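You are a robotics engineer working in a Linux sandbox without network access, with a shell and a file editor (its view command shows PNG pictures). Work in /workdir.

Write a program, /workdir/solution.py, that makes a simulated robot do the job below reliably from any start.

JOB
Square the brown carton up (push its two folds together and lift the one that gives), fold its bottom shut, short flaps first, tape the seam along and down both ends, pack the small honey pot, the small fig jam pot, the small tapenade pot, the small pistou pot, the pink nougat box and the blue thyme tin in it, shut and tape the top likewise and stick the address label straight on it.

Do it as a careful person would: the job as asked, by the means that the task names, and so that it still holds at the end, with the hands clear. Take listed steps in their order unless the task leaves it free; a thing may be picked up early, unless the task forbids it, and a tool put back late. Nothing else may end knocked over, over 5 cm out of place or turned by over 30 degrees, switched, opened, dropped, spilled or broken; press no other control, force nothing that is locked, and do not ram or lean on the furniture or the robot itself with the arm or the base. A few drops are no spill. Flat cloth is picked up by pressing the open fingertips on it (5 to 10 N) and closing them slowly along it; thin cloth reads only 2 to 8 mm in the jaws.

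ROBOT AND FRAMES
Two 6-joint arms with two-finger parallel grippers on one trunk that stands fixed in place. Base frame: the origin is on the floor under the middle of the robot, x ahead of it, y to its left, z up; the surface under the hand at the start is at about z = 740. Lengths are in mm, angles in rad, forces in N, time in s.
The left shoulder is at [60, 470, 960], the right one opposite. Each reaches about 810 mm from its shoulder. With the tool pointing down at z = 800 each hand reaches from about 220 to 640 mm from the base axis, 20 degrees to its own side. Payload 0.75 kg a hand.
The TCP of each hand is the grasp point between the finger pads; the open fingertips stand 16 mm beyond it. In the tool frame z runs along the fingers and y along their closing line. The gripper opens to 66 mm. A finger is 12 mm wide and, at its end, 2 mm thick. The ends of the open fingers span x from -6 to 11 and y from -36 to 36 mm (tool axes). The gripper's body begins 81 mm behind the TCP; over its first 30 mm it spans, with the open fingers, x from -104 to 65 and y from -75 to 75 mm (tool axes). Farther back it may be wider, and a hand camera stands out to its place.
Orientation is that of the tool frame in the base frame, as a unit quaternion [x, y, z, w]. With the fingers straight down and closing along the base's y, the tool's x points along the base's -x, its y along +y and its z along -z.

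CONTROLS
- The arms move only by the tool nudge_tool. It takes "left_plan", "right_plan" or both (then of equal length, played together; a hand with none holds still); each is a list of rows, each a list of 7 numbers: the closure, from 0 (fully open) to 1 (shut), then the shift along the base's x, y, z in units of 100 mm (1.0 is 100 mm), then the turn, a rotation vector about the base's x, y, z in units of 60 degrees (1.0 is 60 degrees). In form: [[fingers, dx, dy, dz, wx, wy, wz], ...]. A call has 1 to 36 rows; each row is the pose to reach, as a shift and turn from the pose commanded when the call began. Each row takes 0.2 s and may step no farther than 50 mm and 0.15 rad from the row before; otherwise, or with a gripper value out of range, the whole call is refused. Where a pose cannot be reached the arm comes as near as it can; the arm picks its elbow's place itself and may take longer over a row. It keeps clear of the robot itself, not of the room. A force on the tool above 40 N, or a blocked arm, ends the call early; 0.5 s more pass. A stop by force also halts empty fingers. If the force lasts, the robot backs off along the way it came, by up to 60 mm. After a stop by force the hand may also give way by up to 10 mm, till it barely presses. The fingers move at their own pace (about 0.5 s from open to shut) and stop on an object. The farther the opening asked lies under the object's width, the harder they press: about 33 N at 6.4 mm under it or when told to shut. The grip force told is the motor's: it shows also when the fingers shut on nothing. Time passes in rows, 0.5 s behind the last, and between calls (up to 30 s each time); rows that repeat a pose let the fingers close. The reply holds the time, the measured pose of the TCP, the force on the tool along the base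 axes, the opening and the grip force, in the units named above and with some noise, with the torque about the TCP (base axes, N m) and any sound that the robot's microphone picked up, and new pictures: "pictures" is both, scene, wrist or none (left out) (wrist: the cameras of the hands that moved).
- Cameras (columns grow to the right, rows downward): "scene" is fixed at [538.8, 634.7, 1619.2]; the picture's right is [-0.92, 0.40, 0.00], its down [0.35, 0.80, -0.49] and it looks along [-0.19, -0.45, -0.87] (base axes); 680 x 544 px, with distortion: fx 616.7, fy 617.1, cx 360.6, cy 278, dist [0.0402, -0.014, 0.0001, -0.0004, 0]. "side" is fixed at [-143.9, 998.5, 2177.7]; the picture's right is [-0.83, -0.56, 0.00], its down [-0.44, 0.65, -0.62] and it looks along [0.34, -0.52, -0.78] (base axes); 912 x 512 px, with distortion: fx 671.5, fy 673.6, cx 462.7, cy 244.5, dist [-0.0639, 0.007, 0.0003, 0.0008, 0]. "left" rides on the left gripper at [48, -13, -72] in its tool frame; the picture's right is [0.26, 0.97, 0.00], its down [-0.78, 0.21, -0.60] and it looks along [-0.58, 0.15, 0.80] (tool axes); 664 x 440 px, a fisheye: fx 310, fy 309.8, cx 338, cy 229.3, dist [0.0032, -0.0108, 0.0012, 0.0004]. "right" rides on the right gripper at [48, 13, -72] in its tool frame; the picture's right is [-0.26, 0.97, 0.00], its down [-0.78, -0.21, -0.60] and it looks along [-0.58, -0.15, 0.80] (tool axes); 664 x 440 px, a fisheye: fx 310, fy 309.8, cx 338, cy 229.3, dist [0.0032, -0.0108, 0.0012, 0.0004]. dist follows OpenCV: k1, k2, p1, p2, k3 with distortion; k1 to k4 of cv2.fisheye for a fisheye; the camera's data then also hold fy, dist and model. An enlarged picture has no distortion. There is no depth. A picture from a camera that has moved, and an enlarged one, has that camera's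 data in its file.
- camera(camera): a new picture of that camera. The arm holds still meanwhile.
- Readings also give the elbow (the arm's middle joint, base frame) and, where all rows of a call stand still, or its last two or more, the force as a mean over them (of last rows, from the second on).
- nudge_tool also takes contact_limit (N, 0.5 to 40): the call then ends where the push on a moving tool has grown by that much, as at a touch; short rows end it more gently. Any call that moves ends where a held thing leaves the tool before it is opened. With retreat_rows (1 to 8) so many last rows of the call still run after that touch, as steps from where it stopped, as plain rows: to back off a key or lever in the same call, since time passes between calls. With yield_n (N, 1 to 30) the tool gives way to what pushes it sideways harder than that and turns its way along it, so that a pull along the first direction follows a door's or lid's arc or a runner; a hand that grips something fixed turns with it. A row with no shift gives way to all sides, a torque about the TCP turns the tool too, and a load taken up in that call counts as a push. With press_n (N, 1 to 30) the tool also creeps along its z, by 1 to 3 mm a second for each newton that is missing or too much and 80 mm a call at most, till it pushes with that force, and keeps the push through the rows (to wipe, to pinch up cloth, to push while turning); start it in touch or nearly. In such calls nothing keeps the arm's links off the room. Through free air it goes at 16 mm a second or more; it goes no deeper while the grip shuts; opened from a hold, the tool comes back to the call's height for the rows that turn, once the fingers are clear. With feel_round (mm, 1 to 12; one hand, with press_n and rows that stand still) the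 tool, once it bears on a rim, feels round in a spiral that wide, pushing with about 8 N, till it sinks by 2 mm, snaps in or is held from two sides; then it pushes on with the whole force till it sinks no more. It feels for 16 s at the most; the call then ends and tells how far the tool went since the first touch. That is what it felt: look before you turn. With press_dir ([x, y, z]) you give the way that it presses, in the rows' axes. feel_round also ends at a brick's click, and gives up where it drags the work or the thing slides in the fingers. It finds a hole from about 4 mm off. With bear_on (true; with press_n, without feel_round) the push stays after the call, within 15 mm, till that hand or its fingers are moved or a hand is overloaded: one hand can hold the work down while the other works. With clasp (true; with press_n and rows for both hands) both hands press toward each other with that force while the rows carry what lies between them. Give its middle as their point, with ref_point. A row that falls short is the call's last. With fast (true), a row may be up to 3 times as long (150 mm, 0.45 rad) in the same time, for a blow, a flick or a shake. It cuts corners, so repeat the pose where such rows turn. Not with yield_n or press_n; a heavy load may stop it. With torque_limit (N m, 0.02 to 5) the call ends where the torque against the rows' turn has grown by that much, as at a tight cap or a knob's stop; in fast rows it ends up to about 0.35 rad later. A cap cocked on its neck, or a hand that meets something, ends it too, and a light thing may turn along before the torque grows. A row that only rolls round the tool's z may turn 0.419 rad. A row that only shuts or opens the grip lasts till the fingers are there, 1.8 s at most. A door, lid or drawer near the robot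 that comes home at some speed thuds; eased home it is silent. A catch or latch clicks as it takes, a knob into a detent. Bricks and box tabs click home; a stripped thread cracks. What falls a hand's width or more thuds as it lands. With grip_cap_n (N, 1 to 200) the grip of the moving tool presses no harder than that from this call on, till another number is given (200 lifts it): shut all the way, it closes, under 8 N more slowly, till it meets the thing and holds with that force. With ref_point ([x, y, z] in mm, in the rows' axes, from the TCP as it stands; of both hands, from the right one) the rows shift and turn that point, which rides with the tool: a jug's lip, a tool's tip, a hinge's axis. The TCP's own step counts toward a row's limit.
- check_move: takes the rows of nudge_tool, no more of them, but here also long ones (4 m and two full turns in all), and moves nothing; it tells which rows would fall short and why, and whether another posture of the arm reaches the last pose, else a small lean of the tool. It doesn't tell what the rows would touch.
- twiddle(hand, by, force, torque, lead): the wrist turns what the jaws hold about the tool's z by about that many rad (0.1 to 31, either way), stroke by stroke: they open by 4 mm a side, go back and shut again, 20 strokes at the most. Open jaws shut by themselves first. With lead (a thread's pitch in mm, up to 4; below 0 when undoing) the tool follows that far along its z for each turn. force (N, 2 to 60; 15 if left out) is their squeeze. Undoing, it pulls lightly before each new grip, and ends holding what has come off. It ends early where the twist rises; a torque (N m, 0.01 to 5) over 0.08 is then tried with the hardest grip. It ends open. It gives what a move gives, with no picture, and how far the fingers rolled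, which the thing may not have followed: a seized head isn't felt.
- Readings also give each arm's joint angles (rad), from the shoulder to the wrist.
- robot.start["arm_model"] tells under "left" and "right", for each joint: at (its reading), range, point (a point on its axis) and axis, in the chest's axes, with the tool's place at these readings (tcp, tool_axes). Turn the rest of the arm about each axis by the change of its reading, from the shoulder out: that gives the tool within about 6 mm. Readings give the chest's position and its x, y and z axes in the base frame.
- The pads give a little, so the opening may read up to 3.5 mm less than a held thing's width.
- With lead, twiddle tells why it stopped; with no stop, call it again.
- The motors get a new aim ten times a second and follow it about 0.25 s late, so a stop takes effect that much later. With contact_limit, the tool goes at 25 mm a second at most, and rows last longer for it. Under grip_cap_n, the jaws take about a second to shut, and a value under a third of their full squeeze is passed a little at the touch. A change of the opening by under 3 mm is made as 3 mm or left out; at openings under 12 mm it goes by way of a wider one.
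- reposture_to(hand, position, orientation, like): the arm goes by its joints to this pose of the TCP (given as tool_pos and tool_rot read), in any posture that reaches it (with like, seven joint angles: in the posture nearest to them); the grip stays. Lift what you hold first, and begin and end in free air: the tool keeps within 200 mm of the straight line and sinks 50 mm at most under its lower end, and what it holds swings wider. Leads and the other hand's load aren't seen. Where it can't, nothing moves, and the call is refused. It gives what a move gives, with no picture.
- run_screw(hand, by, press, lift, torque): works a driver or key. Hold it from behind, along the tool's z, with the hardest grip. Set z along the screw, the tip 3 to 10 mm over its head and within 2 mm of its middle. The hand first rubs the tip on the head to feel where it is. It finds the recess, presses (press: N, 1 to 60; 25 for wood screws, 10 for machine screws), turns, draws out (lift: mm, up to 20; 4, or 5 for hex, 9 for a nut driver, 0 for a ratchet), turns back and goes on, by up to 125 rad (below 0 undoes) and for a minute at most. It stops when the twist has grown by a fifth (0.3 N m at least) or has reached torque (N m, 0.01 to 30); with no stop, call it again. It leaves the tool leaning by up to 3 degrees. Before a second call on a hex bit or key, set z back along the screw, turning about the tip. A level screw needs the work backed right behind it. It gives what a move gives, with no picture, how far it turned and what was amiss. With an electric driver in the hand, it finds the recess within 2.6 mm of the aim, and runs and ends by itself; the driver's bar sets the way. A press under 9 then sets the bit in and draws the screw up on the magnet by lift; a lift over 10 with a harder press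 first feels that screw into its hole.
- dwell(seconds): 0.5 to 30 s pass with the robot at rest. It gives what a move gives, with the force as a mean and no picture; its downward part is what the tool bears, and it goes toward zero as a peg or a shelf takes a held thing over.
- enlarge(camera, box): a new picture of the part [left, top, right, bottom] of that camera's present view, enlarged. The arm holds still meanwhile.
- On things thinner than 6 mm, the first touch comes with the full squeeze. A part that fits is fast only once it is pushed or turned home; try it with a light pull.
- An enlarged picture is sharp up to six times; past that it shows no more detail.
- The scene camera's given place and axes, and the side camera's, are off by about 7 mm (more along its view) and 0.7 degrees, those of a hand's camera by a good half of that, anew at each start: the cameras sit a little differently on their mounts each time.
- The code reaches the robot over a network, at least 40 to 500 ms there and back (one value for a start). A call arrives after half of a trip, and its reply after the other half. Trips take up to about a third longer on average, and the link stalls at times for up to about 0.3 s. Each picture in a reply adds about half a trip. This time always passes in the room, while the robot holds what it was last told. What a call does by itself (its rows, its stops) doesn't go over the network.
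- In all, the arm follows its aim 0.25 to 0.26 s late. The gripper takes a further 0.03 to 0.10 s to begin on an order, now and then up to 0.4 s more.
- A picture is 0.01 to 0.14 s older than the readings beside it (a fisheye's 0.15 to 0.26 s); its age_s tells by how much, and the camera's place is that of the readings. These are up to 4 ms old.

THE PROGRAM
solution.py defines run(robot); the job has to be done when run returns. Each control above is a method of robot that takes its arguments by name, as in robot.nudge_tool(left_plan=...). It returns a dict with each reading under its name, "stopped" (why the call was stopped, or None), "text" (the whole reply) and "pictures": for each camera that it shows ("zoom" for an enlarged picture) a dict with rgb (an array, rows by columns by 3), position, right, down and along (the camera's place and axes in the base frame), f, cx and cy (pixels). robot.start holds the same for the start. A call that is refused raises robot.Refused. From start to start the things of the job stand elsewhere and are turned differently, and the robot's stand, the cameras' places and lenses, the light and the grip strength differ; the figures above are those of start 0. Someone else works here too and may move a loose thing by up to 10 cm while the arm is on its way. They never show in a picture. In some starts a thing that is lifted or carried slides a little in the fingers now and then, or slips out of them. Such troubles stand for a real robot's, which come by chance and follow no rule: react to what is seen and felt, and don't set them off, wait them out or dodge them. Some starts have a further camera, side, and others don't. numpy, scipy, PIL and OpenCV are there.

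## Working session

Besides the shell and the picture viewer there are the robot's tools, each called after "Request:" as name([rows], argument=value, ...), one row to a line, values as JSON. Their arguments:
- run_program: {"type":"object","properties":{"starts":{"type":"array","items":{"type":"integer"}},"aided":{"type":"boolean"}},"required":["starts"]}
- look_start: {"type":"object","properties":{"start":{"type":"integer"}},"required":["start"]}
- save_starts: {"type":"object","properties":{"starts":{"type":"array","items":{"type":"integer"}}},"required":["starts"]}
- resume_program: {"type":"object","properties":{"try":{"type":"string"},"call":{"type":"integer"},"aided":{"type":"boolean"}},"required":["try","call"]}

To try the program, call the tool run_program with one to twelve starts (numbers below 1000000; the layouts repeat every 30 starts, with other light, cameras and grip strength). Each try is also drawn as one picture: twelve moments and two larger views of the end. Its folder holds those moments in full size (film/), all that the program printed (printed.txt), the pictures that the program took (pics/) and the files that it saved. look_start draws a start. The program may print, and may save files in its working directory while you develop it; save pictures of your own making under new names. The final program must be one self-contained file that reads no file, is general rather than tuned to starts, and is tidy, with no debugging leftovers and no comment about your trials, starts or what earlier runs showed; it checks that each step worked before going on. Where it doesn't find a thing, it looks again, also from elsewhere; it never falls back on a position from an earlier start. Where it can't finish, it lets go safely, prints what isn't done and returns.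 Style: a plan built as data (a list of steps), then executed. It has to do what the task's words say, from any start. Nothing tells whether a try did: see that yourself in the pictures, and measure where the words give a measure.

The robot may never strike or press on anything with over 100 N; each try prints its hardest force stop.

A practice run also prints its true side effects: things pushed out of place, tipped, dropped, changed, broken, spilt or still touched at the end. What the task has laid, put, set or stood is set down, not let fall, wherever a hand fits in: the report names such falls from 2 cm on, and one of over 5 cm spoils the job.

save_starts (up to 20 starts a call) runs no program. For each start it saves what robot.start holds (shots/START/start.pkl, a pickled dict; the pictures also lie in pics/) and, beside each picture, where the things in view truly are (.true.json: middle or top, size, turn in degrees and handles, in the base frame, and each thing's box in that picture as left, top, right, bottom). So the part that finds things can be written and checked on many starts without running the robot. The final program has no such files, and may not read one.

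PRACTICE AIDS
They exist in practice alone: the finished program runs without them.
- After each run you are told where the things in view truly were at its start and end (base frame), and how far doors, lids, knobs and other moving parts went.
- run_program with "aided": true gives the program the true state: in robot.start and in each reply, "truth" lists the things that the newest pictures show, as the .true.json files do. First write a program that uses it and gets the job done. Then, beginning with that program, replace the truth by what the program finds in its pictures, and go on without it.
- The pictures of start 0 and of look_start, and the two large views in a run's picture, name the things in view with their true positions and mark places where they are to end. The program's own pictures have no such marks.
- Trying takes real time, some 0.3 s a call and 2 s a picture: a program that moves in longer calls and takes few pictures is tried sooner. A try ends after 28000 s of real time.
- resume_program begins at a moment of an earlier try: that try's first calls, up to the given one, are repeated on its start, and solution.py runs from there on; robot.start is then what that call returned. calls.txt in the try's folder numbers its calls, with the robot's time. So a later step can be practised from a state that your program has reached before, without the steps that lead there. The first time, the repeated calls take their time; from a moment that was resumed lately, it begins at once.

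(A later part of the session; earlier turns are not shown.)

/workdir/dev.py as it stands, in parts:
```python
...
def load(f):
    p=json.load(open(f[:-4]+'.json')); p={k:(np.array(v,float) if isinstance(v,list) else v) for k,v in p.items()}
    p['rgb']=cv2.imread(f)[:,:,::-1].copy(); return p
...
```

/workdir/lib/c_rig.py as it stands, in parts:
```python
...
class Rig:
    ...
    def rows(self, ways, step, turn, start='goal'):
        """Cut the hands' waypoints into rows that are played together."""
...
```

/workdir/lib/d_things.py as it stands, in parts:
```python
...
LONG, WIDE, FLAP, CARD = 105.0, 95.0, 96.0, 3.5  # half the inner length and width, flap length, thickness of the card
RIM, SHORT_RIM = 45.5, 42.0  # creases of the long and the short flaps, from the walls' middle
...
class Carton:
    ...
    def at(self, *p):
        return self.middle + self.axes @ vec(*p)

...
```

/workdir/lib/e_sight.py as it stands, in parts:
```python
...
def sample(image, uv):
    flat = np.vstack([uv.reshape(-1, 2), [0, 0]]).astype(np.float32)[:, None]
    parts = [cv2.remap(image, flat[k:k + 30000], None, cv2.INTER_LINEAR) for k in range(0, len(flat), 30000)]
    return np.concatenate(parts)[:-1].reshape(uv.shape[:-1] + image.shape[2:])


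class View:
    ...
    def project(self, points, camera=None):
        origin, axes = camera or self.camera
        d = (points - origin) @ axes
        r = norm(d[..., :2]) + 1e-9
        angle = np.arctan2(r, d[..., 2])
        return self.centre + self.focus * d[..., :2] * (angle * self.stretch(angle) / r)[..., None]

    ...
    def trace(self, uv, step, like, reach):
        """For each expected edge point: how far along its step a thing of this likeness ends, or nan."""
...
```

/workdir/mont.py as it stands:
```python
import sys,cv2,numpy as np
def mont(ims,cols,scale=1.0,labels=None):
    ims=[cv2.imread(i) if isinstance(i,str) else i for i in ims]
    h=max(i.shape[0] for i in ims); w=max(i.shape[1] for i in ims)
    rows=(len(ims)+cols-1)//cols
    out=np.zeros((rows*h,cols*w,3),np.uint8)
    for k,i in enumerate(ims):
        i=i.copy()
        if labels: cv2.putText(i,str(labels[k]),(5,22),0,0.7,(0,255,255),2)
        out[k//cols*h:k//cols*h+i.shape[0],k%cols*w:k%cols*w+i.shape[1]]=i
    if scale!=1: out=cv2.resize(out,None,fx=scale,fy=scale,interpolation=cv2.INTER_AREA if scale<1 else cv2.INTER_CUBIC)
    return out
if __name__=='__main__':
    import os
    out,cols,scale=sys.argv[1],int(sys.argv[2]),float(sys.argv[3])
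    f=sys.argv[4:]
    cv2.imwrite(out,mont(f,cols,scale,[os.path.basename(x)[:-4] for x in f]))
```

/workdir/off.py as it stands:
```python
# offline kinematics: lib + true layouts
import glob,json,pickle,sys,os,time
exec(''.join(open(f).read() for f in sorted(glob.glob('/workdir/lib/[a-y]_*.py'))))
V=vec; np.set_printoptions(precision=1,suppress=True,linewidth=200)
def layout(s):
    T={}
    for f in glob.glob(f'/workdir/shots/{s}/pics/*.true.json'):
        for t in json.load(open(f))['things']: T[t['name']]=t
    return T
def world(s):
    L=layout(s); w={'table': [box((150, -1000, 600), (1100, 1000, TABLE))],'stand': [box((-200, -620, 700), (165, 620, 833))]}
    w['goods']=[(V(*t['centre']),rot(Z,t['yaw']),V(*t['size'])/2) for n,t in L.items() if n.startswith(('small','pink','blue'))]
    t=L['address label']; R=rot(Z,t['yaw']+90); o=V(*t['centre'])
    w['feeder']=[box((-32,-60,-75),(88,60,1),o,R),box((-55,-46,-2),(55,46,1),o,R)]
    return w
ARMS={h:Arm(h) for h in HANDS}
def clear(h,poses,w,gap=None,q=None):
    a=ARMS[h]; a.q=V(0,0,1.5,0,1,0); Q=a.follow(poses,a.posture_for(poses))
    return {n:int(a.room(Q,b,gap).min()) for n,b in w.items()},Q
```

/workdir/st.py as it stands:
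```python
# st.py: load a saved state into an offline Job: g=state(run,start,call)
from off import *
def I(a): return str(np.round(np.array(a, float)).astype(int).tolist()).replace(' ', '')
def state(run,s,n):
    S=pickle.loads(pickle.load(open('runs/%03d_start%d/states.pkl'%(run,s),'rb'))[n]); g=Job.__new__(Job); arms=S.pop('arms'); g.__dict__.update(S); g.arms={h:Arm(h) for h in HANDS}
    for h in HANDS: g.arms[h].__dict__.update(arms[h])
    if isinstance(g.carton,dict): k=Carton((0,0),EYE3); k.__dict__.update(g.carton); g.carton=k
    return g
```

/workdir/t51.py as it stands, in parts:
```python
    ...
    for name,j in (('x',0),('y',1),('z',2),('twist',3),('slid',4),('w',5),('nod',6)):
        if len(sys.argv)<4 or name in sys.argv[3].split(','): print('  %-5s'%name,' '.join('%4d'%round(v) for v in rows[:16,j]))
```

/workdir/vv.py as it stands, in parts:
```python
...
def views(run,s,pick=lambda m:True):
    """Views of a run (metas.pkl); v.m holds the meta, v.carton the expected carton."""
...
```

Request:
run_program(starts=[1,2,4,8,10,16], aided=true)

```text
start 1: the program ran to its end; ended at 1055 s after 554 calls; force stops 0; side effects: none; picture: runs/079_start1/film.png
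truly, at the start (base frame, mm): brown carton middle [405.0, 110.0, 742.0], turned -94.0 degrees; small honey pot middle [563.0, 401.0, 769.0], turned -116.0 degrees; brown carton inside top [365.0, 113.0, 838.0], turned -94.0 degrees; small fig jam pot middle [525.0, 321.0, 769.0], turned -116.0 degrees; small tapenade pot middle [489.0, 436.0, 769.0], turned -116.0 degrees; small pistou pot middle [451.0, 357.0, 769.0], turned -116.0 degrees; pink nougat box middle [416.0, 472.0, 762.0], turned -116.0 degrees; blue thyme tin middle [377.0, 393.0, 765.0], turned -116.0 degrees; address label middle [487.0, -258.0, 815.0], turned -93.0 degrees; brown carton back wall middle [391.0, -79.0, 752.0], turned to 178.0 degrees (shut 90.0, open 0.0); brown carton back bottom flap middle [297.0, -72.0, 752.0], turned to 0.0 degrees (shut 90.0, open 0.0); brown carton right wall middle [390.0, -89.0, 745.0], turned to 2.0 degrees (shut 90.0, open 0.0); brown carton right bottom flap middle [300.0, -83.0, 745.0], turned to -0.0 degrees (shut 90.0, open 0.0); brown carton left wall middle [405.0, 121.0, 749.0], turned to 2.0 degrees (shut 90.0, open 0.0); brown carton left bottom flap middle [316.0, 127.0, 749.0], turned to 0.0 degrees (shut 90.0, open 0.0); brown carton front bottom flap middle [311.0, 117.0, 742.0], turned to 0.0 degrees (shut 90.0, open 0.0)
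truly, at the end (base frame, mm): brown carton middle [341.0, 71.0, 787.0], turned 7.0 degrees; small honey pot middle [432.0, -35.0, 768.0], turned 139.0 degrees; brown carton inside top [352.0, -26.0, 748.0], turned 7.0 degrees; small fig jam pot middle [418.0, 26.0, 768.0], turned -66.0 degrees; small tapenade pot middle [367.0, -61.0, 768.0], turned -122.0 degrees; small pistou pot middle [362.0, 14.0, 768.0], turned -90.0 degrees; pink nougat box middle [299.0, -59.0, 761.0], turned -82.0 degrees; blue thyme tin middle [290.0, -7.0, 764.0], turned -82.0 degrees; address label middle [349.0, 14.0, 835.0], turned -88.0 degrees; red tape gun middle [452.0, -396.0, 769.0], turned 2.0 degrees; label feeder middle [515.0, -259.0, 777.0], turned -93.0 degrees; preserves board middle [470.0, 397.0, 744.0], turned -116.0 degrees; brown carton back wall middle [369.0, -121.0, 787.0], turned to 91.8 degrees (shut 90.0, open 0.0); brown carton back top flap middle [363.0, -73.0, 833.0], turned to 90.2 degrees (shut 90.0, open 0.0); brown carton left top flap middle [296.0, -31.0, 829.0], turned to 89.9 degrees (shut 90.0, open 0.0); brown carton front top flap middle [346.0, 23.0, 833.0], turned to 90.2 degrees (shut 90.0, open 0.0)
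truly, parts that move: brown carton back wall turns from 90 (shut) to 0 (open) degrees: 178 at the start, 45 to 178 on the way, 91.8 at the end; brown carton back bottom flap turns from 90 (shut) to 0 (open) degrees: 0 at the start, -0.1 to 90.3 on the way, 90 at the end; brown carton right wall turns from 90 (shut) to 0 (open) degrees: 2 at the start, 2 to 135 on the way, 88.2 at the end; brown carton right bottom flap turns from 90 (shut) to 0 (open) degrees: -0 at the start, -0.1 to 122.1 on the way, 89.8 at the end; brown carton left wall turns from 90 (shut) to 0 (open) degrees: 2 at the start, 2 to 135 on the way, 88.2 at the end; brown carton left bottom flap turns from 90 (shut) to 0 (open) degrees: 0 at the start, 0 to 125.1 on the way, 89.8 at the end; brown carton front bottom flap turns from 90 (shut) to 0 (open) degrees: 0 at the start, -2.1 to 90.3 on the way, 90 at the end; brown carton back top flap turns from 90 (shut) to 0 (open) degrees: 0 at the start, -0.6 to 90.3 on the way, 90.2 at the end
0#0 1#56 2#65 3#80 4#100 5#116 6#130 7#143 8#177 9#190 roller[94,5][94,6,0]0.46 10#225 11#230 12#230 13#245 14#259 15#270 16#290 (in [8,3]) 17#310 18#330 19#350 20#371 21#392 22#406 (carton off [-31,2,1,-1,0,-1,0,1]) 23#418 (carton off [-11,-4,6,-1,0,0,0,0]) 24#450 25#463 roller[92,9][92,10,1]0.46 26#499 27#504 (label err [-4,0,6] #521) label [-9,0,5] #529 STOPPED Could not stick the label on: a move was stopped: stopped in row 1 (right hand): the arm was blocked (hand on something outside); the commanded pose is now the measured one.
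label [-2,1,-4] 28#549 [end] #554 1055s

start 2: the program ran to its end; ended at 1645 s after 758 calls; force stops 0; side effects: none; picture: runs/079_start2/film.png
truly, at the start (base frame, mm): brown carton middle [457.0, 126.0, 742.0], turned -86.0 degrees; small honey pot middle [547.0, 310.0, 769.0], turned 156.0 degrees; brown carton inside top [417.0, 123.0, 838.0], turned -86.0 degrees; small fig jam pot middle [467.0, 345.0, 769.0], turned 156.0 degrees; small tapenade pot middle [580.0, 385.0, 769.0], turned 156.0 degrees; small pistou pot middle [500.0, 420.0, 769.0], turned 156.0 degrees; pink nougat box middle [613.0, 460.0, 762.0], turned 156.0 degrees; blue thyme tin middle [532.0, 495.0, 765.0], turned 156.0 degrees; address label middle [564.0, -255.0, 815.0], turned -95.0 degrees; brown carton back bottom flap middle [376.0, -70.0, 752.0], turned to 0.0 degrees (shut 90.0, open 0.0); brown carton back wall middle [470.0, -64.0, 752.0], turned to 178.0 degrees (shut 90.0, open 0.0); brown carton left bottom flap middle [366.0, 130.0, 749.0], turned to 0.0 degrees (shut 90.0, open 0.0); brown carton front bottom flap middle [363.0, 119.0, 742.0], turned to 0.0 degrees (shut 90.0, open 0.0); brown carton left wall middle [456.0, 136.0, 749.0], turned to 2.0 degrees (shut 90.0, open 0.0); preserves board middle [540.0, 403.0, 744.0], turned 156.0 degrees; brown carton back top flap middle [563.0, -57.0, 752.0], turned to 0.0 degrees (shut 90.0, open 0.0)
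truly, at the end (base frame, mm): brown carton middle [392.0, 63.0, 787.0], turned 0.0 degrees; small honey pot middle [463.0, -66.0, 768.0], turned 37.0 degrees; small fig jam pot middle [463.0, 0.0, 768.0], turned 156.0 degrees; small tapenade pot middle [404.0, -75.0, 768.0], turned 5.0 degrees; small pistou pot middle [405.0, 4.0, 768.0], turned 156.0 degrees; pink nougat box middle [332.0, -61.0, 761.0], turned 90.0 degrees; blue thyme tin middle [333.0, -4.0, 764.0], turned 89.0 degrees; address label middle [564.0, -255.0, 815.0], turned -95.0 degrees; brown carton back wall middle [399.0, -130.0, 787.0], turned to 92.0 degrees (shut 90.0, open 0.0); brown carton back top flap middle [399.0, -82.0, 833.0], turned to 90.2 degrees (shut 90.0, open 0.0); red tape gun middle [543.0, -391.0, 769.0], turned 2.0 degrees; preserves board middle [540.0, 403.0, 744.0], turned 156.0 degrees; label feeder middle [592.0, -257.0, 777.0], turned -95.0 degrees; brown carton left top flap middle [337.0, -32.0, 829.0], turned to 90.0 degrees (shut 90.0, open 0.0); brown carton front top flap middle [392.0, 15.0, 833.0], turned to 90.2 degrees (shut 90.0, open 0.0); brown carton right top flap middle [454.0, -35.0, 829.0], turned to 90.0 degrees (shut 90.0, open 0.0)
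truly, parts that move: brown carton back bottom flap turns from 90 (shut) to 0 (open) degrees: 0 at the start, 0 to 90.3 on the way, 90 at the end; brown carton back wall turns from 90 (shut) to 0 (open) degrees: 178 at the start, 45 to 178 on the way, 92 at the end; brown carton left bottom flap turns from 90 (shut) to 0 (open) degrees: 0 at the start, 0 to 125.9 on the way, 89.8 at the end; brown carton front bottom flap turns from 90 (shut) to 0 (open) degrees: 0 at the start, -2 to 90.3 on the way, 90 at the end; brown carton left wall turns from 90 (shut) to 0 (open) degrees: 2 at the start, 2 to 135 on the way, 88 at the end; brown carton back top flap turns from 90 (shut) to 0 (open) degrees: 0 at the start, -0.4 to 90.3 on the way, 90.2 at the end; brown carton left top flap turns from 90 (shut) to 0 (open) degrees: 0 at the start, 0 to 105.8 on the way, 90 at the end; brown carton right bottom flap turns from 90 (shut) to 0 (open) degrees: -0 at the start, -0 to 122 on the way, 89.8 at the end
0#0 1#56 2#65 3#80 4#100 (carton err [-5,3,1,0,0,1,1,1] res 0 #116) 5#116 6#129 7#142 (carton err [-3,0,2,-3,0,0,2,0] res 1 #176) 8#176 9#189 roller[90,7][89,7,0]0.56 (far unseen #224) (far unseen #228) 10#231 11#236 12#236 13#252 (carton err [-5,2,0,1,0,1,0,3] res 1 #266) 14#266 15#277 #288 STOPPED Could not pack the honey pot: a move was stopped: stopped in row 6 (left hand): the held thing left the tool; the commanded pose is now the measured one.
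16#318 17#338 18#358 19#378 20#399 21#420 22#434 23#446 24#477 25#490 roller[91,18][89,18,1]0.57 (far unseen #526) (far unseen #529) (far unseen #532) Could not tape the top: the tape (far) is not to be seen.
roller[93,15][93,15,0]0.58 (far unseen #597) (far unseen #600) (far unseen #603) Could not tape the top: the tape (far) is not to be seen.
roller[93,15][94,15,1]0.59 (far unseen #668) (far unseen #671) (far unseen #674) Could not tape the top: the tape (far) is not to be seen.
roller[94,15][95,15,1]0.56 (far unseen #739) (far unseen #742) (far unseen #745) Could not tape the top: the tape (far) is not to be seen.
GAVE UP 25 745

start 4: the program ran to its end; ended at 1072 s after 566 calls; force stops 2, the hardest at 40 N; side effects: none; picture: runs/079_start4/film.png
truly, at the start (base frame, mm): brown carton middle [483.0, 119.0, 742.0], turned -99.0 degrees; small honey pot middle [391.0, 309.0, 769.0], turned 137.0 degrees; brown carton inside top [444.0, 125.0, 838.0], turned -99.0 degrees; small fig jam pot middle [326.0, 368.0, 769.0], turned 137.0 degrees; small tapenade pot middle [446.0, 369.0, 769.0], turned 137.0 degrees; small pistou pot middle [382.0, 429.0, 769.0], turned 137.0 degrees; pink nougat box middle [502.0, 429.0, 762.0], turned 137.0 degrees; blue thyme tin middle [437.0, 489.0, 765.0], turned 137.0 degrees; address label middle [521.0, -252.0, 815.0], turned -97.0 degrees; brown carton back bottom flap middle [362.0, -55.0, 752.0], turned to 0.0 degrees (shut 90.0, open 0.0); brown carton right bottom flap middle [364.0, -66.0, 745.0], turned to -0.0 degrees (shut 90.0, open 0.0); preserves board middle [414.0, 399.0, 744.0], turned 137.0 degrees; brown carton front bottom flap middle [390.0, 133.0, 742.0], turned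 to 0.0 degrees (shut 90.0, open 0.0); brown carton left bottom flap middle [395.0, 142.0, 749.0], turned to 0.0 degrees (shut 90.0, open 0.0); brown carton back wall middle [455.0, -69.0, 752.0], turned to 178.0 degrees (shut 90.0, open 0.0); brown carton right wall middle [453.0, -79.0, 745.0], turned to 2.0 degrees (shut 90.0, open 0.0)
truly, at the end (base frame, mm): brown carton middle [416.0, 59.0, 787.0], turned -8.0 degrees; small honey pot middle [482.0, -92.0, 768.0], turned -28.0 degrees; brown carton inside top [403.0, -37.0, 748.0], turned -8.0 degrees; small fig jam pot middle [489.0, -27.0, 768.0], turned 126.0 degrees; small tapenade pot middle [416.0, -83.0, 768.0], turned -139.0 degrees; small pistou pot middle [438.0, -12.0, 768.0], turned 124.0 degrees; pink nougat box middle [344.0, -54.0, 761.0], turned -94.0 degrees; blue thyme tin middle [349.0, -2.0, 764.0], turned 83.0 degrees; address label middle [413.0, -5.0, 835.0], turned -102.0 degrees; red tape gun middle [437.0, -404.0, 769.0], turned 3.0 degrees; preserves board middle [414.0, 399.0, 744.0], turned 137.0 degrees; brown carton back wall middle [397.0, -134.0, 787.0], turned to 92.0 degrees (shut 90.0, open 0.0); brown carton back top flap middle [404.0, -86.0, 833.0], turned to 90.2 degrees (shut 90.0, open 0.0); label feeder middle [549.0, -256.0, 777.0], turned -97.0 degrees; brown carton left top flap middle [349.0, -29.0, 829.0], turned to 90.0 degrees (shut 90.0, open 0.0); brown carton right top flap middle [465.0, -47.0, 829.0], turned to 90.0 degrees (shut 90.0, open 0.0)
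truly, parts that move: brown carton back bottom flap turns from 90 (shut) to 0 (open) degrees: 0 at the start, -0.1 to 90.3 on the way, 90 at the end; brown carton right bottom flap turns from 90 (shut) to 0 (open) degrees: -0 at the start, -0 to 123.2 on the way, 89.8 at the end; brown carton front bottom flap turns from 90 (shut) to 0 (open) degrees: 0 at the start, -2.2 to 90.3 on the way, 90 at the end; brown carton left bottom flap turns from 90 (shut) to 0 (open) degrees: 0 at the start, 0 to 125.3 on the way, 89.8 at the end; brown carton back wall turns from 90 (shut) to 0 (open) degrees: 178 at the start, 45 to 178 on the way, 92 at the end; brown carton right wall turns from 90 (shut) to 0 (open) degrees: 2 at the start, 2 to 135 on the way, 88 at the end; brown carton back top flap turns from 90 (shut) to 0 (open) degrees: 0 at the start, -0.7 to 90.3 on the way, 90.2 at the end; brown carton left wall turns from 90 (shut) to 0 (open) degrees: 2 at the start, 2 to 135 on the way, 88 at the end
0#0 1#56 2#65 (flat err [-127,6,8] #80) 3#80 4#100 5#115 6#128 7#141 8#175 9#188 roller[96,4][96,3,0]0.64 10#222 11#227 12#227 13#241 14#256 15#267 16#288 17#308 18#328 19#348 (nougat box err [5,0,-1] #357) 20#369 21#390 22#404 (carton off [-23,2,0,-1,0,-2,0,1]) 23#416 #445 STOPPED #447 STOPPED (carton off [71,-28,-7,-1,0,0,0,0]) (carton err [-1,2,0,1,1,1,21,47] res 1 #452) 24#452 25#465 Could not tape the top: the roller slipped off the carton.
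(carton unseen #478) (carton off [-38,13,-1,-2,0,0,0,-10]) roller[93,17][93,16,1]0.66 (far unseen #516) (far unseen #519) 26#522 27#527 (label err [-2,1,-4] #531) (label unseen #544) (label err [0,3,5] #547) label [-5,1,8] label [2,-6,-4] 28#562 [end] #566 1072s

start 8: the program ran to its end; ended at 1194 s after 614 calls; force stops 0; side effects: none; picture: runs/079_start8/film.png
truly, at the start (base frame, mm): brown carton middle [490.0, 125.0, 742.0], turned -90.0 degrees; small honey pot middle [397.0, 388.0, 769.0], turned 97.0 degrees; brown carton inside top [450.0, 125.0, 838.0], turned -90.0 degrees; small fig jam pot middle [386.0, 475.0, 769.0], turned 97.0 degrees; small tapenade pot middle [479.0, 398.0, 769.0], turned 97.0 degrees; small pistou pot middle [468.0, 485.0, 769.0], turned 97.0 degrees; pink nougat box middle [560.0, 408.0, 762.0], turned 97.0 degrees; blue thyme tin middle [549.0, 496.0, 765.0], turned 97.0 degrees; address label middle [542.0, -265.0, 815.0], turned -90.0 degrees; brown carton back bottom flap middle [396.0, -65.0, 752.0], turned to 0.0 degrees (shut 90.0, open 0.0); brown carton left bottom flap middle [400.0, 135.0, 749.0], turned to 0.0 degrees (shut 90.0, open 0.0); brown carton front bottom flap middle [396.0, 125.0, 742.0], turned to 0.0 degrees (shut 90.0, open 0.0); brown carton right bottom flap middle [400.0, -75.0, 745.0], turned to -0.0 degrees (shut 90.0, open 0.0); brown carton back wall middle [490.0, -65.0, 752.0], turned to 178.0 degrees (shut 90.0, open 0.0); brown carton left wall middle [490.0, 135.0, 749.0], turned to 2.0 degrees (shut 90.0, open 0.0); brown carton right wall middle [490.0, -75.0, 745.0], turned to 2.0 degrees (shut 90.0, open 0.0)
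truly, at the end (base frame, mm): brown carton middle [404.0, 64.0, 787.0], turned 0.0 degrees; small honey pot middle [479.0, -74.0, 768.0], turned 23.0 degrees; brown carton inside top [405.0, -33.0, 748.0], turned 0.0 degrees; small fig jam pot middle [477.0, 4.0, 768.0], turned 76.0 degrees; small tapenade pot middle [415.0, -72.0, 768.0], turned -159.0 degrees; small pistou pot middle [419.0, 5.0, 768.0], turned 98.0 degrees; pink nougat box middle [341.0, -63.0, 761.0], turned -96.0 degrees; blue thyme tin middle [349.0, -2.0, 764.0], turned 90.0 degrees; address label middle [416.0, 5.0, 835.0], turned -93.0 degrees; preserves board middle [473.0, 442.0, 744.0], turned 97.0 degrees; brown carton back wall middle [410.0, -130.0, 787.0], turned to 91.7 degrees (shut 90.0, open 0.0); red tape gun middle [524.0, -392.0, 769.0], turned 1.0 degrees; brown carton back top flap middle [410.0, -82.0, 833.0], turned to 90.1 degrees (shut 90.0, open 0.0); label feeder middle [570.0, -265.0, 777.0], turned -90.0 degrees; brown carton left top flap middle [349.0, -32.0, 829.0], turned to 90.0 degrees (shut 90.0, open 0.0); brown carton front top flap middle [404.0, 15.0, 833.0], turned to 90.2 degrees (shut 90.0, open 0.0)
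truly, parts that move: brown carton back bottom flap turns from 90 (shut) to 0 (open) degrees: 0 at the start, -0.1 to 90.3 on the way, 90 at the end; brown carton left bottom flap turns from 90 (shut) to 0 (open) degrees: 0 at the start, 0 to 124.6 on the way, 89.8 at the end; brown carton front bottom flap turns from 90 (shut) to 0 (open) degrees: 0 at the start, -1.7 to 90.4 on the way, 90 at the end; brown carton right bottom flap turns from 90 (shut) to 0 (open) degrees: -0 at the start, -0 to 122.7 on the way, 89.8 at the end; brown carton back wall turns from 90 (shut) to 0 (open) degrees: 178 at the start, 45 to 178 on the way, 91.7 at the end; brown carton left wall turns from 90 (shut) to 0 (open) degrees: 2 at the start, 2 to 135 on the way, 88.3 at the end; brown carton right wall turns from 90 (shut) to 0 (open) degrees: 2 at the start, 2 to 135 on the way, 88.3 at the end; brown carton back top flap turns from 90 (shut) to 0 (open) degrees: 0 at the start, -0.9 to 90.3 on the way, 90.1 at the end
0#0 1#56 2#65 (flat err [-91,-20,0] #80) 3#80 4#100 5#115 6#129 7#142 8#175 9#188 roller[90,12][92,11,-1]0.49 (carton unseen #214) (carton unseen #214) 10#227 11#232 12#232 13#246 14#261 15#272 16#292 17#312 18#332 19#352 20#373 (thyme tin unseen #376) 21#397 22#411 23#423 24#454 25#467 roller[88,21][89,20,1]0.56 (far unseen #502) (far unseen #505) (far unseen #508) Could not tape the top: the tape (far) is not to be seen.
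roller[92,10][92,9,0]0.54 26#573 27#578 (label err [-9,0,3] #595) label [-12,-2,3] label [10,1,-3] 28#610 [end] #614 1194s

start 10: the program ran to its end; ended at 1158 s after 541 calls; force stops 0; side effects: none; picture: runs/079_start10/film.png
truly, at the start (base frame, mm): brown carton middle [381.0, 119.0, 742.0], turned -99.0 degrees; small honey pot middle [317.0, 321.0, 769.0], turned 115.0 degrees; brown carton inside top [342.0, 126.0, 838.0], turned -99.0 degrees; small fig jam pot middle [280.0, 401.0, 769.0], turned 115.0 degrees; small tapenade pot middle [391.0, 356.0, 769.0], turned 115.0 degrees; small pistou pot middle [354.0, 436.0, 769.0], turned 115.0 degrees; pink nougat box middle [466.0, 391.0, 762.0], turned 115.0 degrees; blue thyme tin middle [428.0, 470.0, 765.0], turned 115.0 degrees; address label middle [440.0, -253.0, 815.0], turned -88.0 degrees; brown carton back bottom flap middle [257.0, -53.0, 752.0], turned to 0.0 degrees (shut 90.0, open 0.0); brown carton left bottom flap middle [294.0, 144.0, 749.0], turned to 0.0 degrees (shut 90.0, open 0.0); brown carton front bottom flap middle [289.0, 135.0, 742.0], turned to 0.0 degrees (shut 90.0, open 0.0); brown carton back wall middle [350.0, -68.0, 752.0], turned to 178.0 degrees (shut 90.0, open 0.0); preserves board middle [373.0, 396.0, 744.0], turned 115.0 degrees; brown carton left wall middle [383.0, 129.0, 749.0], turned to 2.0 degrees (shut 90.0, open 0.0); brown carton back top flap middle [443.0, -83.0, 752.0], turned to 0.0 degrees (shut 90.0, open 0.0)
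truly, at the end (base frame, mm): brown carton middle [407.0, 69.0, 787.0], turned 0.0 degrees; small honey pot middle [483.0, -63.0, 768.0], turned 35.0 degrees; small fig jam pot middle [479.0, 4.0, 768.0], turned 76.0 degrees; small tapenade pot middle [418.0, -69.0, 768.0], turned 0.0 degrees; small pistou pot middle [419.0, 9.0, 768.0], turned 115.0 degrees; pink nougat box middle [342.0, -57.0, 761.0], turned -96.0 degrees; blue thyme tin middle [352.0, 2.0, 764.0], turned 88.0 degrees; address label middle [413.0, 10.0, 835.0], turned -93.0 degrees; red tape gun middle [393.0, -402.0, 769.0], turned -3.0 degrees; preserves board middle [372.0, 396.0, 744.0], turned 115.0 degrees; label feeder middle [468.0, -252.0, 777.0], turned -88.0 degrees; brown carton back wall middle [411.0, -125.0, 787.0], turned to 91.5 degrees (shut 90.0, open 0.0); brown carton back top flap middle [411.0, -76.0, 833.0], turned to 90.1 degrees (shut 90.0, open 0.0); brown carton left top flap middle [350.0, -27.0, 829.0], turned to 90.0 degrees (shut 90.0, open 0.0); brown carton front top flap middle [407.0, 21.0, 833.0], turned to 90.2 degrees (shut 90.0, open 0.0); brown carton back bottom flap middle [411.0, -76.0, 742.0], turned to 90.0 degrees (shut 90.0, open 0.0)
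truly, parts that move: brown carton back bottom flap turns from 90 (shut) to 0 (open) degrees: 0 at the start, -0.1 to 90.3 on the way, 90 at the end; brown carton left bottom flap turns from 90 (shut) to 0 (open) degrees: 0 at the start, 0 to 124.9 on the way, 89.8 at the end; brown carton front bottom flap turns from 90 (shut) to 0 (open) degrees: 0 at the start, -1.8 to 90.3 on the way, 90 at the end; brown carton back wall turns from 90 (shut) to 0 (open) degrees: 178 at the start, 45 to 178 on the way, 91.5 at the end; brown carton left wall turns from 90 (shut) to 0 (open) degrees: 2 at the start, 2 to 135 on the way, 88.5 at the end; brown carton back top flap turns from 90 (shut) to 0 (open) degrees: 0 at the start, -0.7 to 90.3 on the way, 90.1 at the end; brown carton right top flap turns from 90 (shut) to 0 (open) degrees: -0 at the start, -0 to 109.3 on the way, 90 at the end; brown carton left top flap turns from 90 (shut) to 0 (open) degrees: 0 at the start, 0 to 106.7 on the way, 90 at the end
0#0 1#56 2#68 3#83 4#103 5#118 6#132 7#145 8#179 9#192 roller[90,6][89,6,0]0.65 10#227 11#232 12#232 13#247 14#261 15#272 16#293 17#313 18#333 19#353 20#374 21#395 22#409 23#421 24#452 25#465 roller[87,10][85,10,1]0.58 26#500 27#505 (label err [-3,-1,4] #522) label [-9,1,3] label [5,-1,-3] 28#537 [end] #541 1158s

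start 16: the program ran to its end; ended at 1012 s after 559 calls; force stops 0; side effects: none; picture: runs/079_start16/film.png
truly, at the start (base frame, mm): brown carton middle [357.0, 73.0, 742.0], turned -86.0 degrees; small honey pot middle [375.0, 471.0, 769.0], turned -14.0 degrees; brown carton inside top [318.0, 70.0, 838.0], turned -86.0 degrees; small fig jam pot middle [461.0, 449.0, 769.0], turned -14.0 degrees; small tapenade pot middle [355.0, 391.0, 769.0], turned -14.0 degrees; small pistou pot middle [440.0, 369.0, 769.0], turned -14.0 degrees; pink nougat box middle [335.0, 312.0, 762.0], turned -14.0 degrees; blue thyme tin middle [420.0, 290.0, 765.0], turned -14.0 degrees; address label middle [431.0, -306.0, 815.0], turned -84.0 degrees; brown carton left wall middle [356.0, 83.0, 749.0], turned to 2.0 degrees (shut 90.0, open 0.0); brown carton back wall middle [370.0, -117.0, 752.0], turned to 178.0 degrees (shut 90.0, open 0.0); brown carton left bottom flap middle [267.0, 77.0, 749.0], turned to 0.0 degrees (shut 90.0, open 0.0); brown carton front bottom flap middle [264.0, 66.0, 742.0], turned to 0.0 degrees (shut 90.0, open 0.0); brown carton left top flap middle [446.0, 89.0, 749.0], turned to 0.0 degrees (shut 90.0, open 0.0); preserves board middle [398.0, 380.0, 744.0], turned -14.0 degrees; brown carton back bottom flap middle [277.0, -123.0, 752.0], turned to 0.0 degrees (shut 90.0, open 0.0)
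truly, at the end (base frame, mm): brown carton middle [404.0, 67.0, 787.0], turned 1.0 degrees; small honey pot middle [479.0, -73.0, 768.0], turned -103.0 degrees; small fig jam pot middle [472.0, 3.0, 768.0], turned -54.0 degrees; small tapenade pot middle [415.0, -70.0, 768.0], turned -5.0 degrees; small pistou pot middle [417.0, 6.0, 768.0], turned -33.0 degrees; pink nougat box middle [344.0, -64.0, 761.0], turned -92.0 degrees; blue thyme tin middle [345.0, 2.0, 764.0], turned -91.0 degrees; address label middle [431.0, -306.0, 815.0], turned -84.0 degrees; label feeder middle [459.0, -303.0, 777.0], turned -84.0 degrees; preserves board middle [398.0, 380.0, 744.0], turned -14.0 degrees; red tape gun middle [436.0, -450.0, 769.0], turned 1.0 degrees; brown carton back wall middle [410.0, -127.0, 787.0], turned to 91.4 degrees (shut 90.0, open 0.0); brown carton back top flap middle [410.0, -79.0, 833.0], turned to 90.2 degrees (shut 90.0, open 0.0); brown carton left top flap middle [348.0, -30.0, 829.0], turned to 90.0 degrees (shut 90.0, open 0.0); brown carton front top flap middle [404.0, 18.0, 833.0], turned to 90.2 degrees (shut 90.0, open 0.0); brown carton back bottom flap middle [410.0, -79.0, 742.0], turned to 90.0 degrees (shut 90.0, open 0.0)
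truly, parts that move: brown carton left wall turns from 90 (shut) to 0 (open) degrees: 2 at the start, 2 to 135 on the way, 88.6 at the end; brown carton back wall turns from 90 (shut) to 0 (open) degrees: 178 at the start, 45 to 178 on the way, 91.4 at the end; brown carton left bottom flap turns from 90 (shut) to 0 (open) degrees: 0 at the start, 0 to 125.2 on the way, 89.8 at the end; brown carton front bottom flap turns from 90 (shut) to 0 (open) degrees: 0 at the start, -0.9 to 90.3 on the way, 90 at the end; brown carton left top flap turns from 90 (shut) to 0 (open) degrees: 0 at the start, 0 to 106.3 on the way, 90 at the end; brown carton back bottom flap turns from 90 (shut) to 0 (open) degrees: 0 at the start, -0.1 to 90.3 on the way, 90 at the end; brown carton back top flap turns from 90 (shut) to 0 (open) degrees: 0 at the start, -0.8 to 90.3 on the way, 90.2 at the end; brown carton right bottom flap turns from 90 (shut) to 0 (open) degrees: -0 at the start, -0 to 122.2 on the way, 89.8 at the end
0#0 1#56 2#65 3#80 4#100 5#115 6#129 7#142 8#176 9#189 roller[93,7][92,6,1]0.55 10#225 11#230 12#230 13#244 14#260 15#271 16#291 17#311 18#331 19#351 20#372 21#393 22#407 23#419 24#450 25#463 roller[91,11][90,9,1]0.52 26#499 27#504 Could not stick the label on: reposture_to was refused: it found no way there; nothing moved.
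Could not stick the label on: reposture_to was refused: it found no way there; nothing moved.
Could not stick the label on: reposture_to was refused: it found no way there; nothing moved.
Could not stick the label on: reposture_to was refused: it found no way there; nothing moved.
GAVE UP 27 547
```

```bash
cd /workdir
cat t24.py; cat vv.py; sed -i 's/\[1:18\]/[1:21]/; s/rows\[:16,j\]/rows[:17,j]/' t51.py; python3 t51.py 79 2,8,10 x,y,z,twist,nod,slid,w
```

```text
# t24.py RUN starts : rectified tape views (near wall | top | far wall), 1 px/mm
from vv import *
run=int(sys.argv[1]); rows=[]; extra=[]
def rect(v,o,a,b,w,h):
    g=np.stack(np.meshgrid(np.arange(w)-w/2,np.arange(h)-h/2),-1); return sample(v.raw[...,::-1].astype(np.float32),v.project(o+g[...,:1]*a+g[...,1:]*b)).astype(np.uint8)
for s in map(int,sys.argv[2].split(',')):
    vs=views(run,s,lambda m:m['tag'] in('tape','inhand')); extra+=[bgr(v) for v in vs if v.tag=='inhand']; vs=[v for v in vs if v.tag=='tape']
    for k in range(0,len(vs)-2,3):
        P={v.m['asked'][0][1]:v for v in vs[k:k+3]}; c=vs[k].carton; A=c.axes; e=LONG+CARD
        im=np.hstack([rect(P['near'],c.at(-e,0,RIM+2-48),A[:,2],A[:,1],96,110),rect(P['seam'],c.at(0,0,RIM+2),A[:,0],A[:,1],218,110),rect(P['far'],c.at(e,0,RIM+2-48),-A[:,2],A[:,1],96,110)])
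        im[55,::4]=0; im[::4,96-45]=255; im[::4,314+45]=255; cv2.putText(im,vs[k].name,(100,12),0,.45,(0,0,0)); rows.append(im)
out=mont(rows,3,1.15)
if extra:
    e=mont(extra,4,.55); W=max(e.shape[1],out.shape[1]); out=np.vstack([np.pad(i,((0,0),(0,W-i.shape[1]),(0,0))) for i in (out,e)])
cv2.imwrite('v/a.png',out)
from off import *
from mont import mont
def load_views(run,s):
    L=pickle.load(open('runs/%03d_start%d/views.pkl'%(run,s),'rb')); A={h:Arm(h) for h in HANDS}; out=[]
    for d in L:
        for h in HANDS:
            A[h].q=d['q'][h]; A[h].gap=d['gap'][h]; A[h].grip=1-min(d['gap'][h],66)/66
            if 'errors' in d: A[h].errors=d['errors'][h].copy(); A[h].cargo=d['cargo'][h]
        pic={**d['pic'],'rgb':cv2.imdecode(d['pic']['rgb'],1)}; v=View(A[d['h']],A[OTHER[d['h']]],pic); v.raw=pic['rgb']; v.tag=d['tag']; v.truth=d['truth']; v.d=d; out.append(v)
    return out,A
def bgr(v,mask=True):
    im=v.raw[...,::-1].copy()
    if mask: im[cv2.morphologyEx(v.free,cv2.MORPH_GRADIENT,np.ones((2,2)))>0]=(255,0,255)
    return im
def dots(im,uv,col=(0,0,255),r=1):
    for p in uv:
        if np.isfinite(p).all() and abs(p).max()<5000: cv2.circle(im,tuple(np.round(p*16).astype(int)),int(16*r),col,-1,cv2.LINE_AA,4)
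    return im
def show(ims,cols,scale=1,labels=None): cv2.imwrite('/workdir/v/a.png',mont(ims,cols,scale,labels))
if os.path.exists('/workdir/v/a.png'): os.remove('/workdir/v/a.png')
def I(a): return str(np.round(np.array(a, float)).astype(int).tolist()).replace(' ', '')
def views(run,s,pick=lambda m:True):
    """Views of a run (metas.pkl); v.m holds the meta, v.carton the expected carton."""
    d='/workdir/runs/%03d_start%d/'%(run,s); M=pickle.load(open(d+'metas.pkl','rb')); F=[f for f in sorted(glob.glob(d+'pics/*.png')) if not os.path.basename(f).startswith('000')]; out=[]
    for (n,m),f in zip(M.items(),F[-len(M):] if len(F)>len(M) and 'resumed' in next(iter(M.values())) else F):
        if not pick(m): continue
        A={h:Arm(h) for h in HANDS}
        for h in HANDS:
            for k in('q','gap','errors','cargo','grip'): setattr(A[h],k,m[k][h])
        pic={**m['pic'],'rgb':cv2.imread(f)[...,::-1]}; v=View(A[m['h']],A[OTHER[m['h']]],pic); v.raw=pic['rgb']; v.m=m; v.tag=m['tag']; v.n=n; v.name=f'{run}/{s}/{m["step"]}'; v.carton=None
        if m['carton']: v.carton=Carton((0,0),EYE3); v.carton.__dict__.update(m['carton'])
        out.append(v)
    return out
def tpoint(v,p): g=v.m['gauge']; return rot(Z,g[2])@V(*p)+V(*g[:2],0)
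def tplace(v,name,turn=0,off=(0,0,0)):
    t=[t for n,t in v.m['truth'].items() if n.endswith(name)]
    if not t: return None
    t=t[0]; a=t['yaw']+turn+v.m['gauge'][2]; return V(*(tpoint(v,t['centre'])+rot(Z,a)@off)[:2],a)
2 9 grasp 24 snaps [14]
  x      126  125  124  124   89   89   89   89  -94  -97 -124 -120 -120 -119 -131 -109 -109
  y        1   -7   -6   -5    9    7    7    7    0    6    5    8   11   11   15    9    9
  z      -55  -57  -57  -20   10    1    0    1    0    6  -20  -35  -37  -65  -61   78   79
  twist   -1   16   18   18    0   -2   -2   -2   -2   -1   -1  -17  -18  -18  -20  -12  -12
  slid    -1    5    5    6    7    7    8    7    6    6    6   12   12   13   13   14   14
  w        1    0    0    0    1    0    0    0    1    1    0    3    2    2    2    2    2
  nod      0    0   -1   -1   -5   -4   -4   -4   -4   -5   -5  -10  -11  -11  -11  -11  -11
2 25 grasp 24 snaps [7, 15, 16]
  x      125  123  123  123   87   89   89   85   86  -97  -97 -125 -120 -119 -119 -127 -111
  y        1    6    4    6   18   18   18    1    4   -1    5    4    6    6    6    9    5
  z      -55  -57  -57  -22   10    1    1    0    0    0    5  -23  -32  -34  -63  -59   77
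  twist   -1   17   19   20    0   -2   -2   -2   -2   -3   -1   -1  -18  -18  -19  -19  -13
  slid    -1    5    6    6    8    7    7    7    7    7    7    7   13   14   14   13   14
  w       -1    1    2    2    1    1    2    2    3    2    2    2    3    3    3    3    3
  nod      0   -3   -3   -3   -7   -7   -7   -8   -8   -7   -8   -9  -14  -14  -14  -14  -14
8 9 grasp 26 snaps [15]
  x      126  121  120  120   94   92   92   90   90  -93  -98 -126 -123 -123 -124 -129 -122
  y        3   -1   -3   -3   10   11   11   -1    0    2    9    7    8    7   10   12    9
  z      -55  -55  -54  -19    9   -1   -1    0    0    0    5  -22  -34  -35  -62  -61   78
  twist    0   16   17   18    1   -1   -1   -1   -2   -2   -2   -1  -16  -16  -17  -17  -13
  slid    -1    4    4    5    7    6    6    6    6    6    7    7   12   12   12   12   11
  w        0    0    0    1    1    1    1    1    1    0    1    0    2    1    2    2    1
  nod      0   -1   -1   -1   -5   -5   -5   -5   -5   -5   -6   -6  -10  -10  -11  -11  -11
8 25 grasp 27 snaps [14, 15]
  x      125  120  119  120   88   89   87   84   83  -96  -94 -124 -123 -123 -122 -132 -121
  y       15   11    9   14   21   21   20    0    0   -2    4    0    7    7    5    9    6
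  z      -56  -57  -58  -20    4    1    1    0    0    0    3  -27  -37  -37  -64  -60   69
  twist   -1   16   17   18    0   -2   -3   -3   -3   -3   -3   -2  -19  -19  -19  -20  -15
  slid    -1    4    5    5   14   14   14   13   14   14   14   15   19   19   19   19   20
  w        4    3    4    4    4    3    3    4    3    3    3    2    3    4    3    3    4
  nod     -5   -5   -5   -6   -9   -8   -8   -8   -8   -8   -8   -8  -14  -14  -13  -14  -14
10 9 grasp 33 snaps [15]
  x      127  117  119  119   92   90   89   89   89  -89  -92 -122 -126 -126 -124 -132 -101
  y        4    0   -2   -3    5    6    6    1    1    1    5    6   16   16   16   17   11
  z      -59  -60  -60  -23    4    0    0    0    0   -1    8  -20  -36  -36  -62  -59   79
  twist    0   14   16   16    1   -1   -1   -1   -1   -1   -1    0  -17  -17  -17  -17   -8
  slid     4   10   10   10   12   11   11   12   12   11    9   10   13   13   13   13   15
  w        1    0    0    0    0    0    0    0    0   -2   -4   -5   -4   -4   -4   -3   -4
  nod     -2   -1   -1   -1   -4   -4   -4   -5   -5   -5   -4   -4   -9   -9   -9   -8   -8
10 25 grasp 33 snaps [15]
  x      124  121  122  120   88   86   86   86   85  -94  -98 -129 -124 -124 -123 -129 -108
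  y        5    0   -4   -2    7    8   10    0    0    4    6    7   11   11   11   15    9
  z      -53  -57  -57  -19    9    0    0    0    1    0    6  -24  -29  -30  -57  -54   84
  twist    0   17   18   18    1   -1   -1   -1   -2   -2    0   -1  -15  -16  -16  -16   -8
  slid     0    7    7    7    7    8    8    7    7    8    6    6    9   10    9   10   10
  w        0    1    0    1    0    0    0    0    0   -1   -4   -4   -4   -4   -4   -2   -3
  nod     -1   -1   -1   -1   -4   -4   -5   -4   -4   -5   -4   -4   -7   -7   -8   -8   -8
```

```bash
cd /workdir && cat > t24.py <<'E'
# t24.py RUN starts : rectified tape views (near wall | top | far wall), 1 px/mm; first view of each part per taping
from vv import *
run=int(sys.argv[1]); rows=[]
def rect(v,o,a,b,w,h):
    if v is None: return np.zeros((h,w,3),np.uint8)
    g=np.stack(np.meshgrid(np.arange(w)-w/2,np.arange(h)-h/2),-1); return sample(v.raw[...,::-1].astype(np.float32),v.project(o+g[...,:1]*a+g[...,1:]*b)).astype(np.uint8)
for s in map(int,sys.argv[2].split(',')):
    groups=[]
    for v in views(run,s,lambda m:m['tag']=='tape'):
        part=v.m['asked'][0][1]
        if not groups or v.n>groups[-1]['n']+20: groups.append({})
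        groups[-1].setdefault(part,v); groups[-1]['n']=v.n
    for P in groups:
        c=P['seam'].carton; A=c.axes; e=LONG+CARD
        im=np.hstack([rect(P.get('near'),c.at(-e,0,RIM+2-48),A[:,2],A[:,1],96,110),rect(P['seam'],c.at(0,0,RIM+2),A[:,0],A[:,1],218,110),rect(P.get('far'),c.at(e,0,RIM+2-48),-A[:,2],A[:,1],96,110)])
        im[55,::4]=0; im[::4,96-45]=255; im[::4,314+45]=255; cv2.putText(im,P['seam'].name,(100,12),0,.45,(0,0,0)); rows.append(im)
cv2.imwrite('v/a.png',mont(rows,3,1.15))
E
python3 t24.py 79 2,8,4,10,16,1; python3 - <<'E'
import pickle
for s,a,b in ((2,189,200),(2,490,503),(8,467,480),(10,465,476)):
    T=pickle.load(open(f'/workdir/runs/079_start{s}/trace.pkl','rb'))
    print(s,[(t['n'],round(t['gap']['right'],1),round(t['grasp']['right']),[round(v,2) for v in t['torque']['right']][1],[e[7:20] for e in t['extra'] if 'heard' in e]) for t in T if a<t['n']<=b and t['name']=='nudge_tool'])
E
```

```text
2 [(190, 21.8, 24, 0.24, []), (191, 21.8, 24, -0.07, []), (192, 26.7, 24, -1.53, ['rip']), (193, 27.1, 24, -1.2, []), (194, 27.3, 24, -1.33, ['rip']), (195, 21.8, 24, 0.1, []), (196, 22.1, 24, 0.63, ['rip']), (197, 22.1, 24, 0.43, []), (200, 22.1, 24, 0.38, [])]
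2 [(491, 21.8, 24, 0.25, []), (492, 21.8, 24, -0.06, []), (493, 26.9, 24, -1.35, ['rip']), (494, 27.7, 24, -0.99, []), (495, 28.1, 24, -1.33, []), (496, 21.8, 24, 0.12, []), (497, 21.8, 24, 0.63, []), (498, 21.8, 24, 0.39, []), (501, 22.1, 24, 0.72, ['snap, rip']), (502, 22.1, 24, 0.72, []), (503, 22.1, 24, 0.46, ['rip, rip, rip'])]
8 [(468, 21.7, 27, 0.28, []), (469, 21.7, 26, -0.09, []), (470, 26.3, 26, -1.38, []), (471, 26.7, 26, -1.1, []), (472, 26.9, 26, -1.37, []), (473, 21.7, 26, 0.12, []), (474, 22.0, 26, 0.77, []), (475, 22.1, 26, 0.46, []), (478, 22.2, 26, 0.76, ['rip']), (479, 22.2, 26, 0.69, []), (480, 22.2, 26, 0.49, ['rip, rip, rip'])]
10 [(466, 21.8, 33, 0.27, []), (467, 21.8, 33, -0.1, []), (468, 26.2, 33, -1.61, ['rip']), (469, 26.9, 33, -1.3, []), (470, 26.9, 33, -1.47, ['rip']), (471, 21.8, 33, 0.08, []), (472, 21.8, 33, 0.86, ['rip']), (473, 21.8, 33, 0.54, []), (476, 21.8, 33, 0.82, [])]
```

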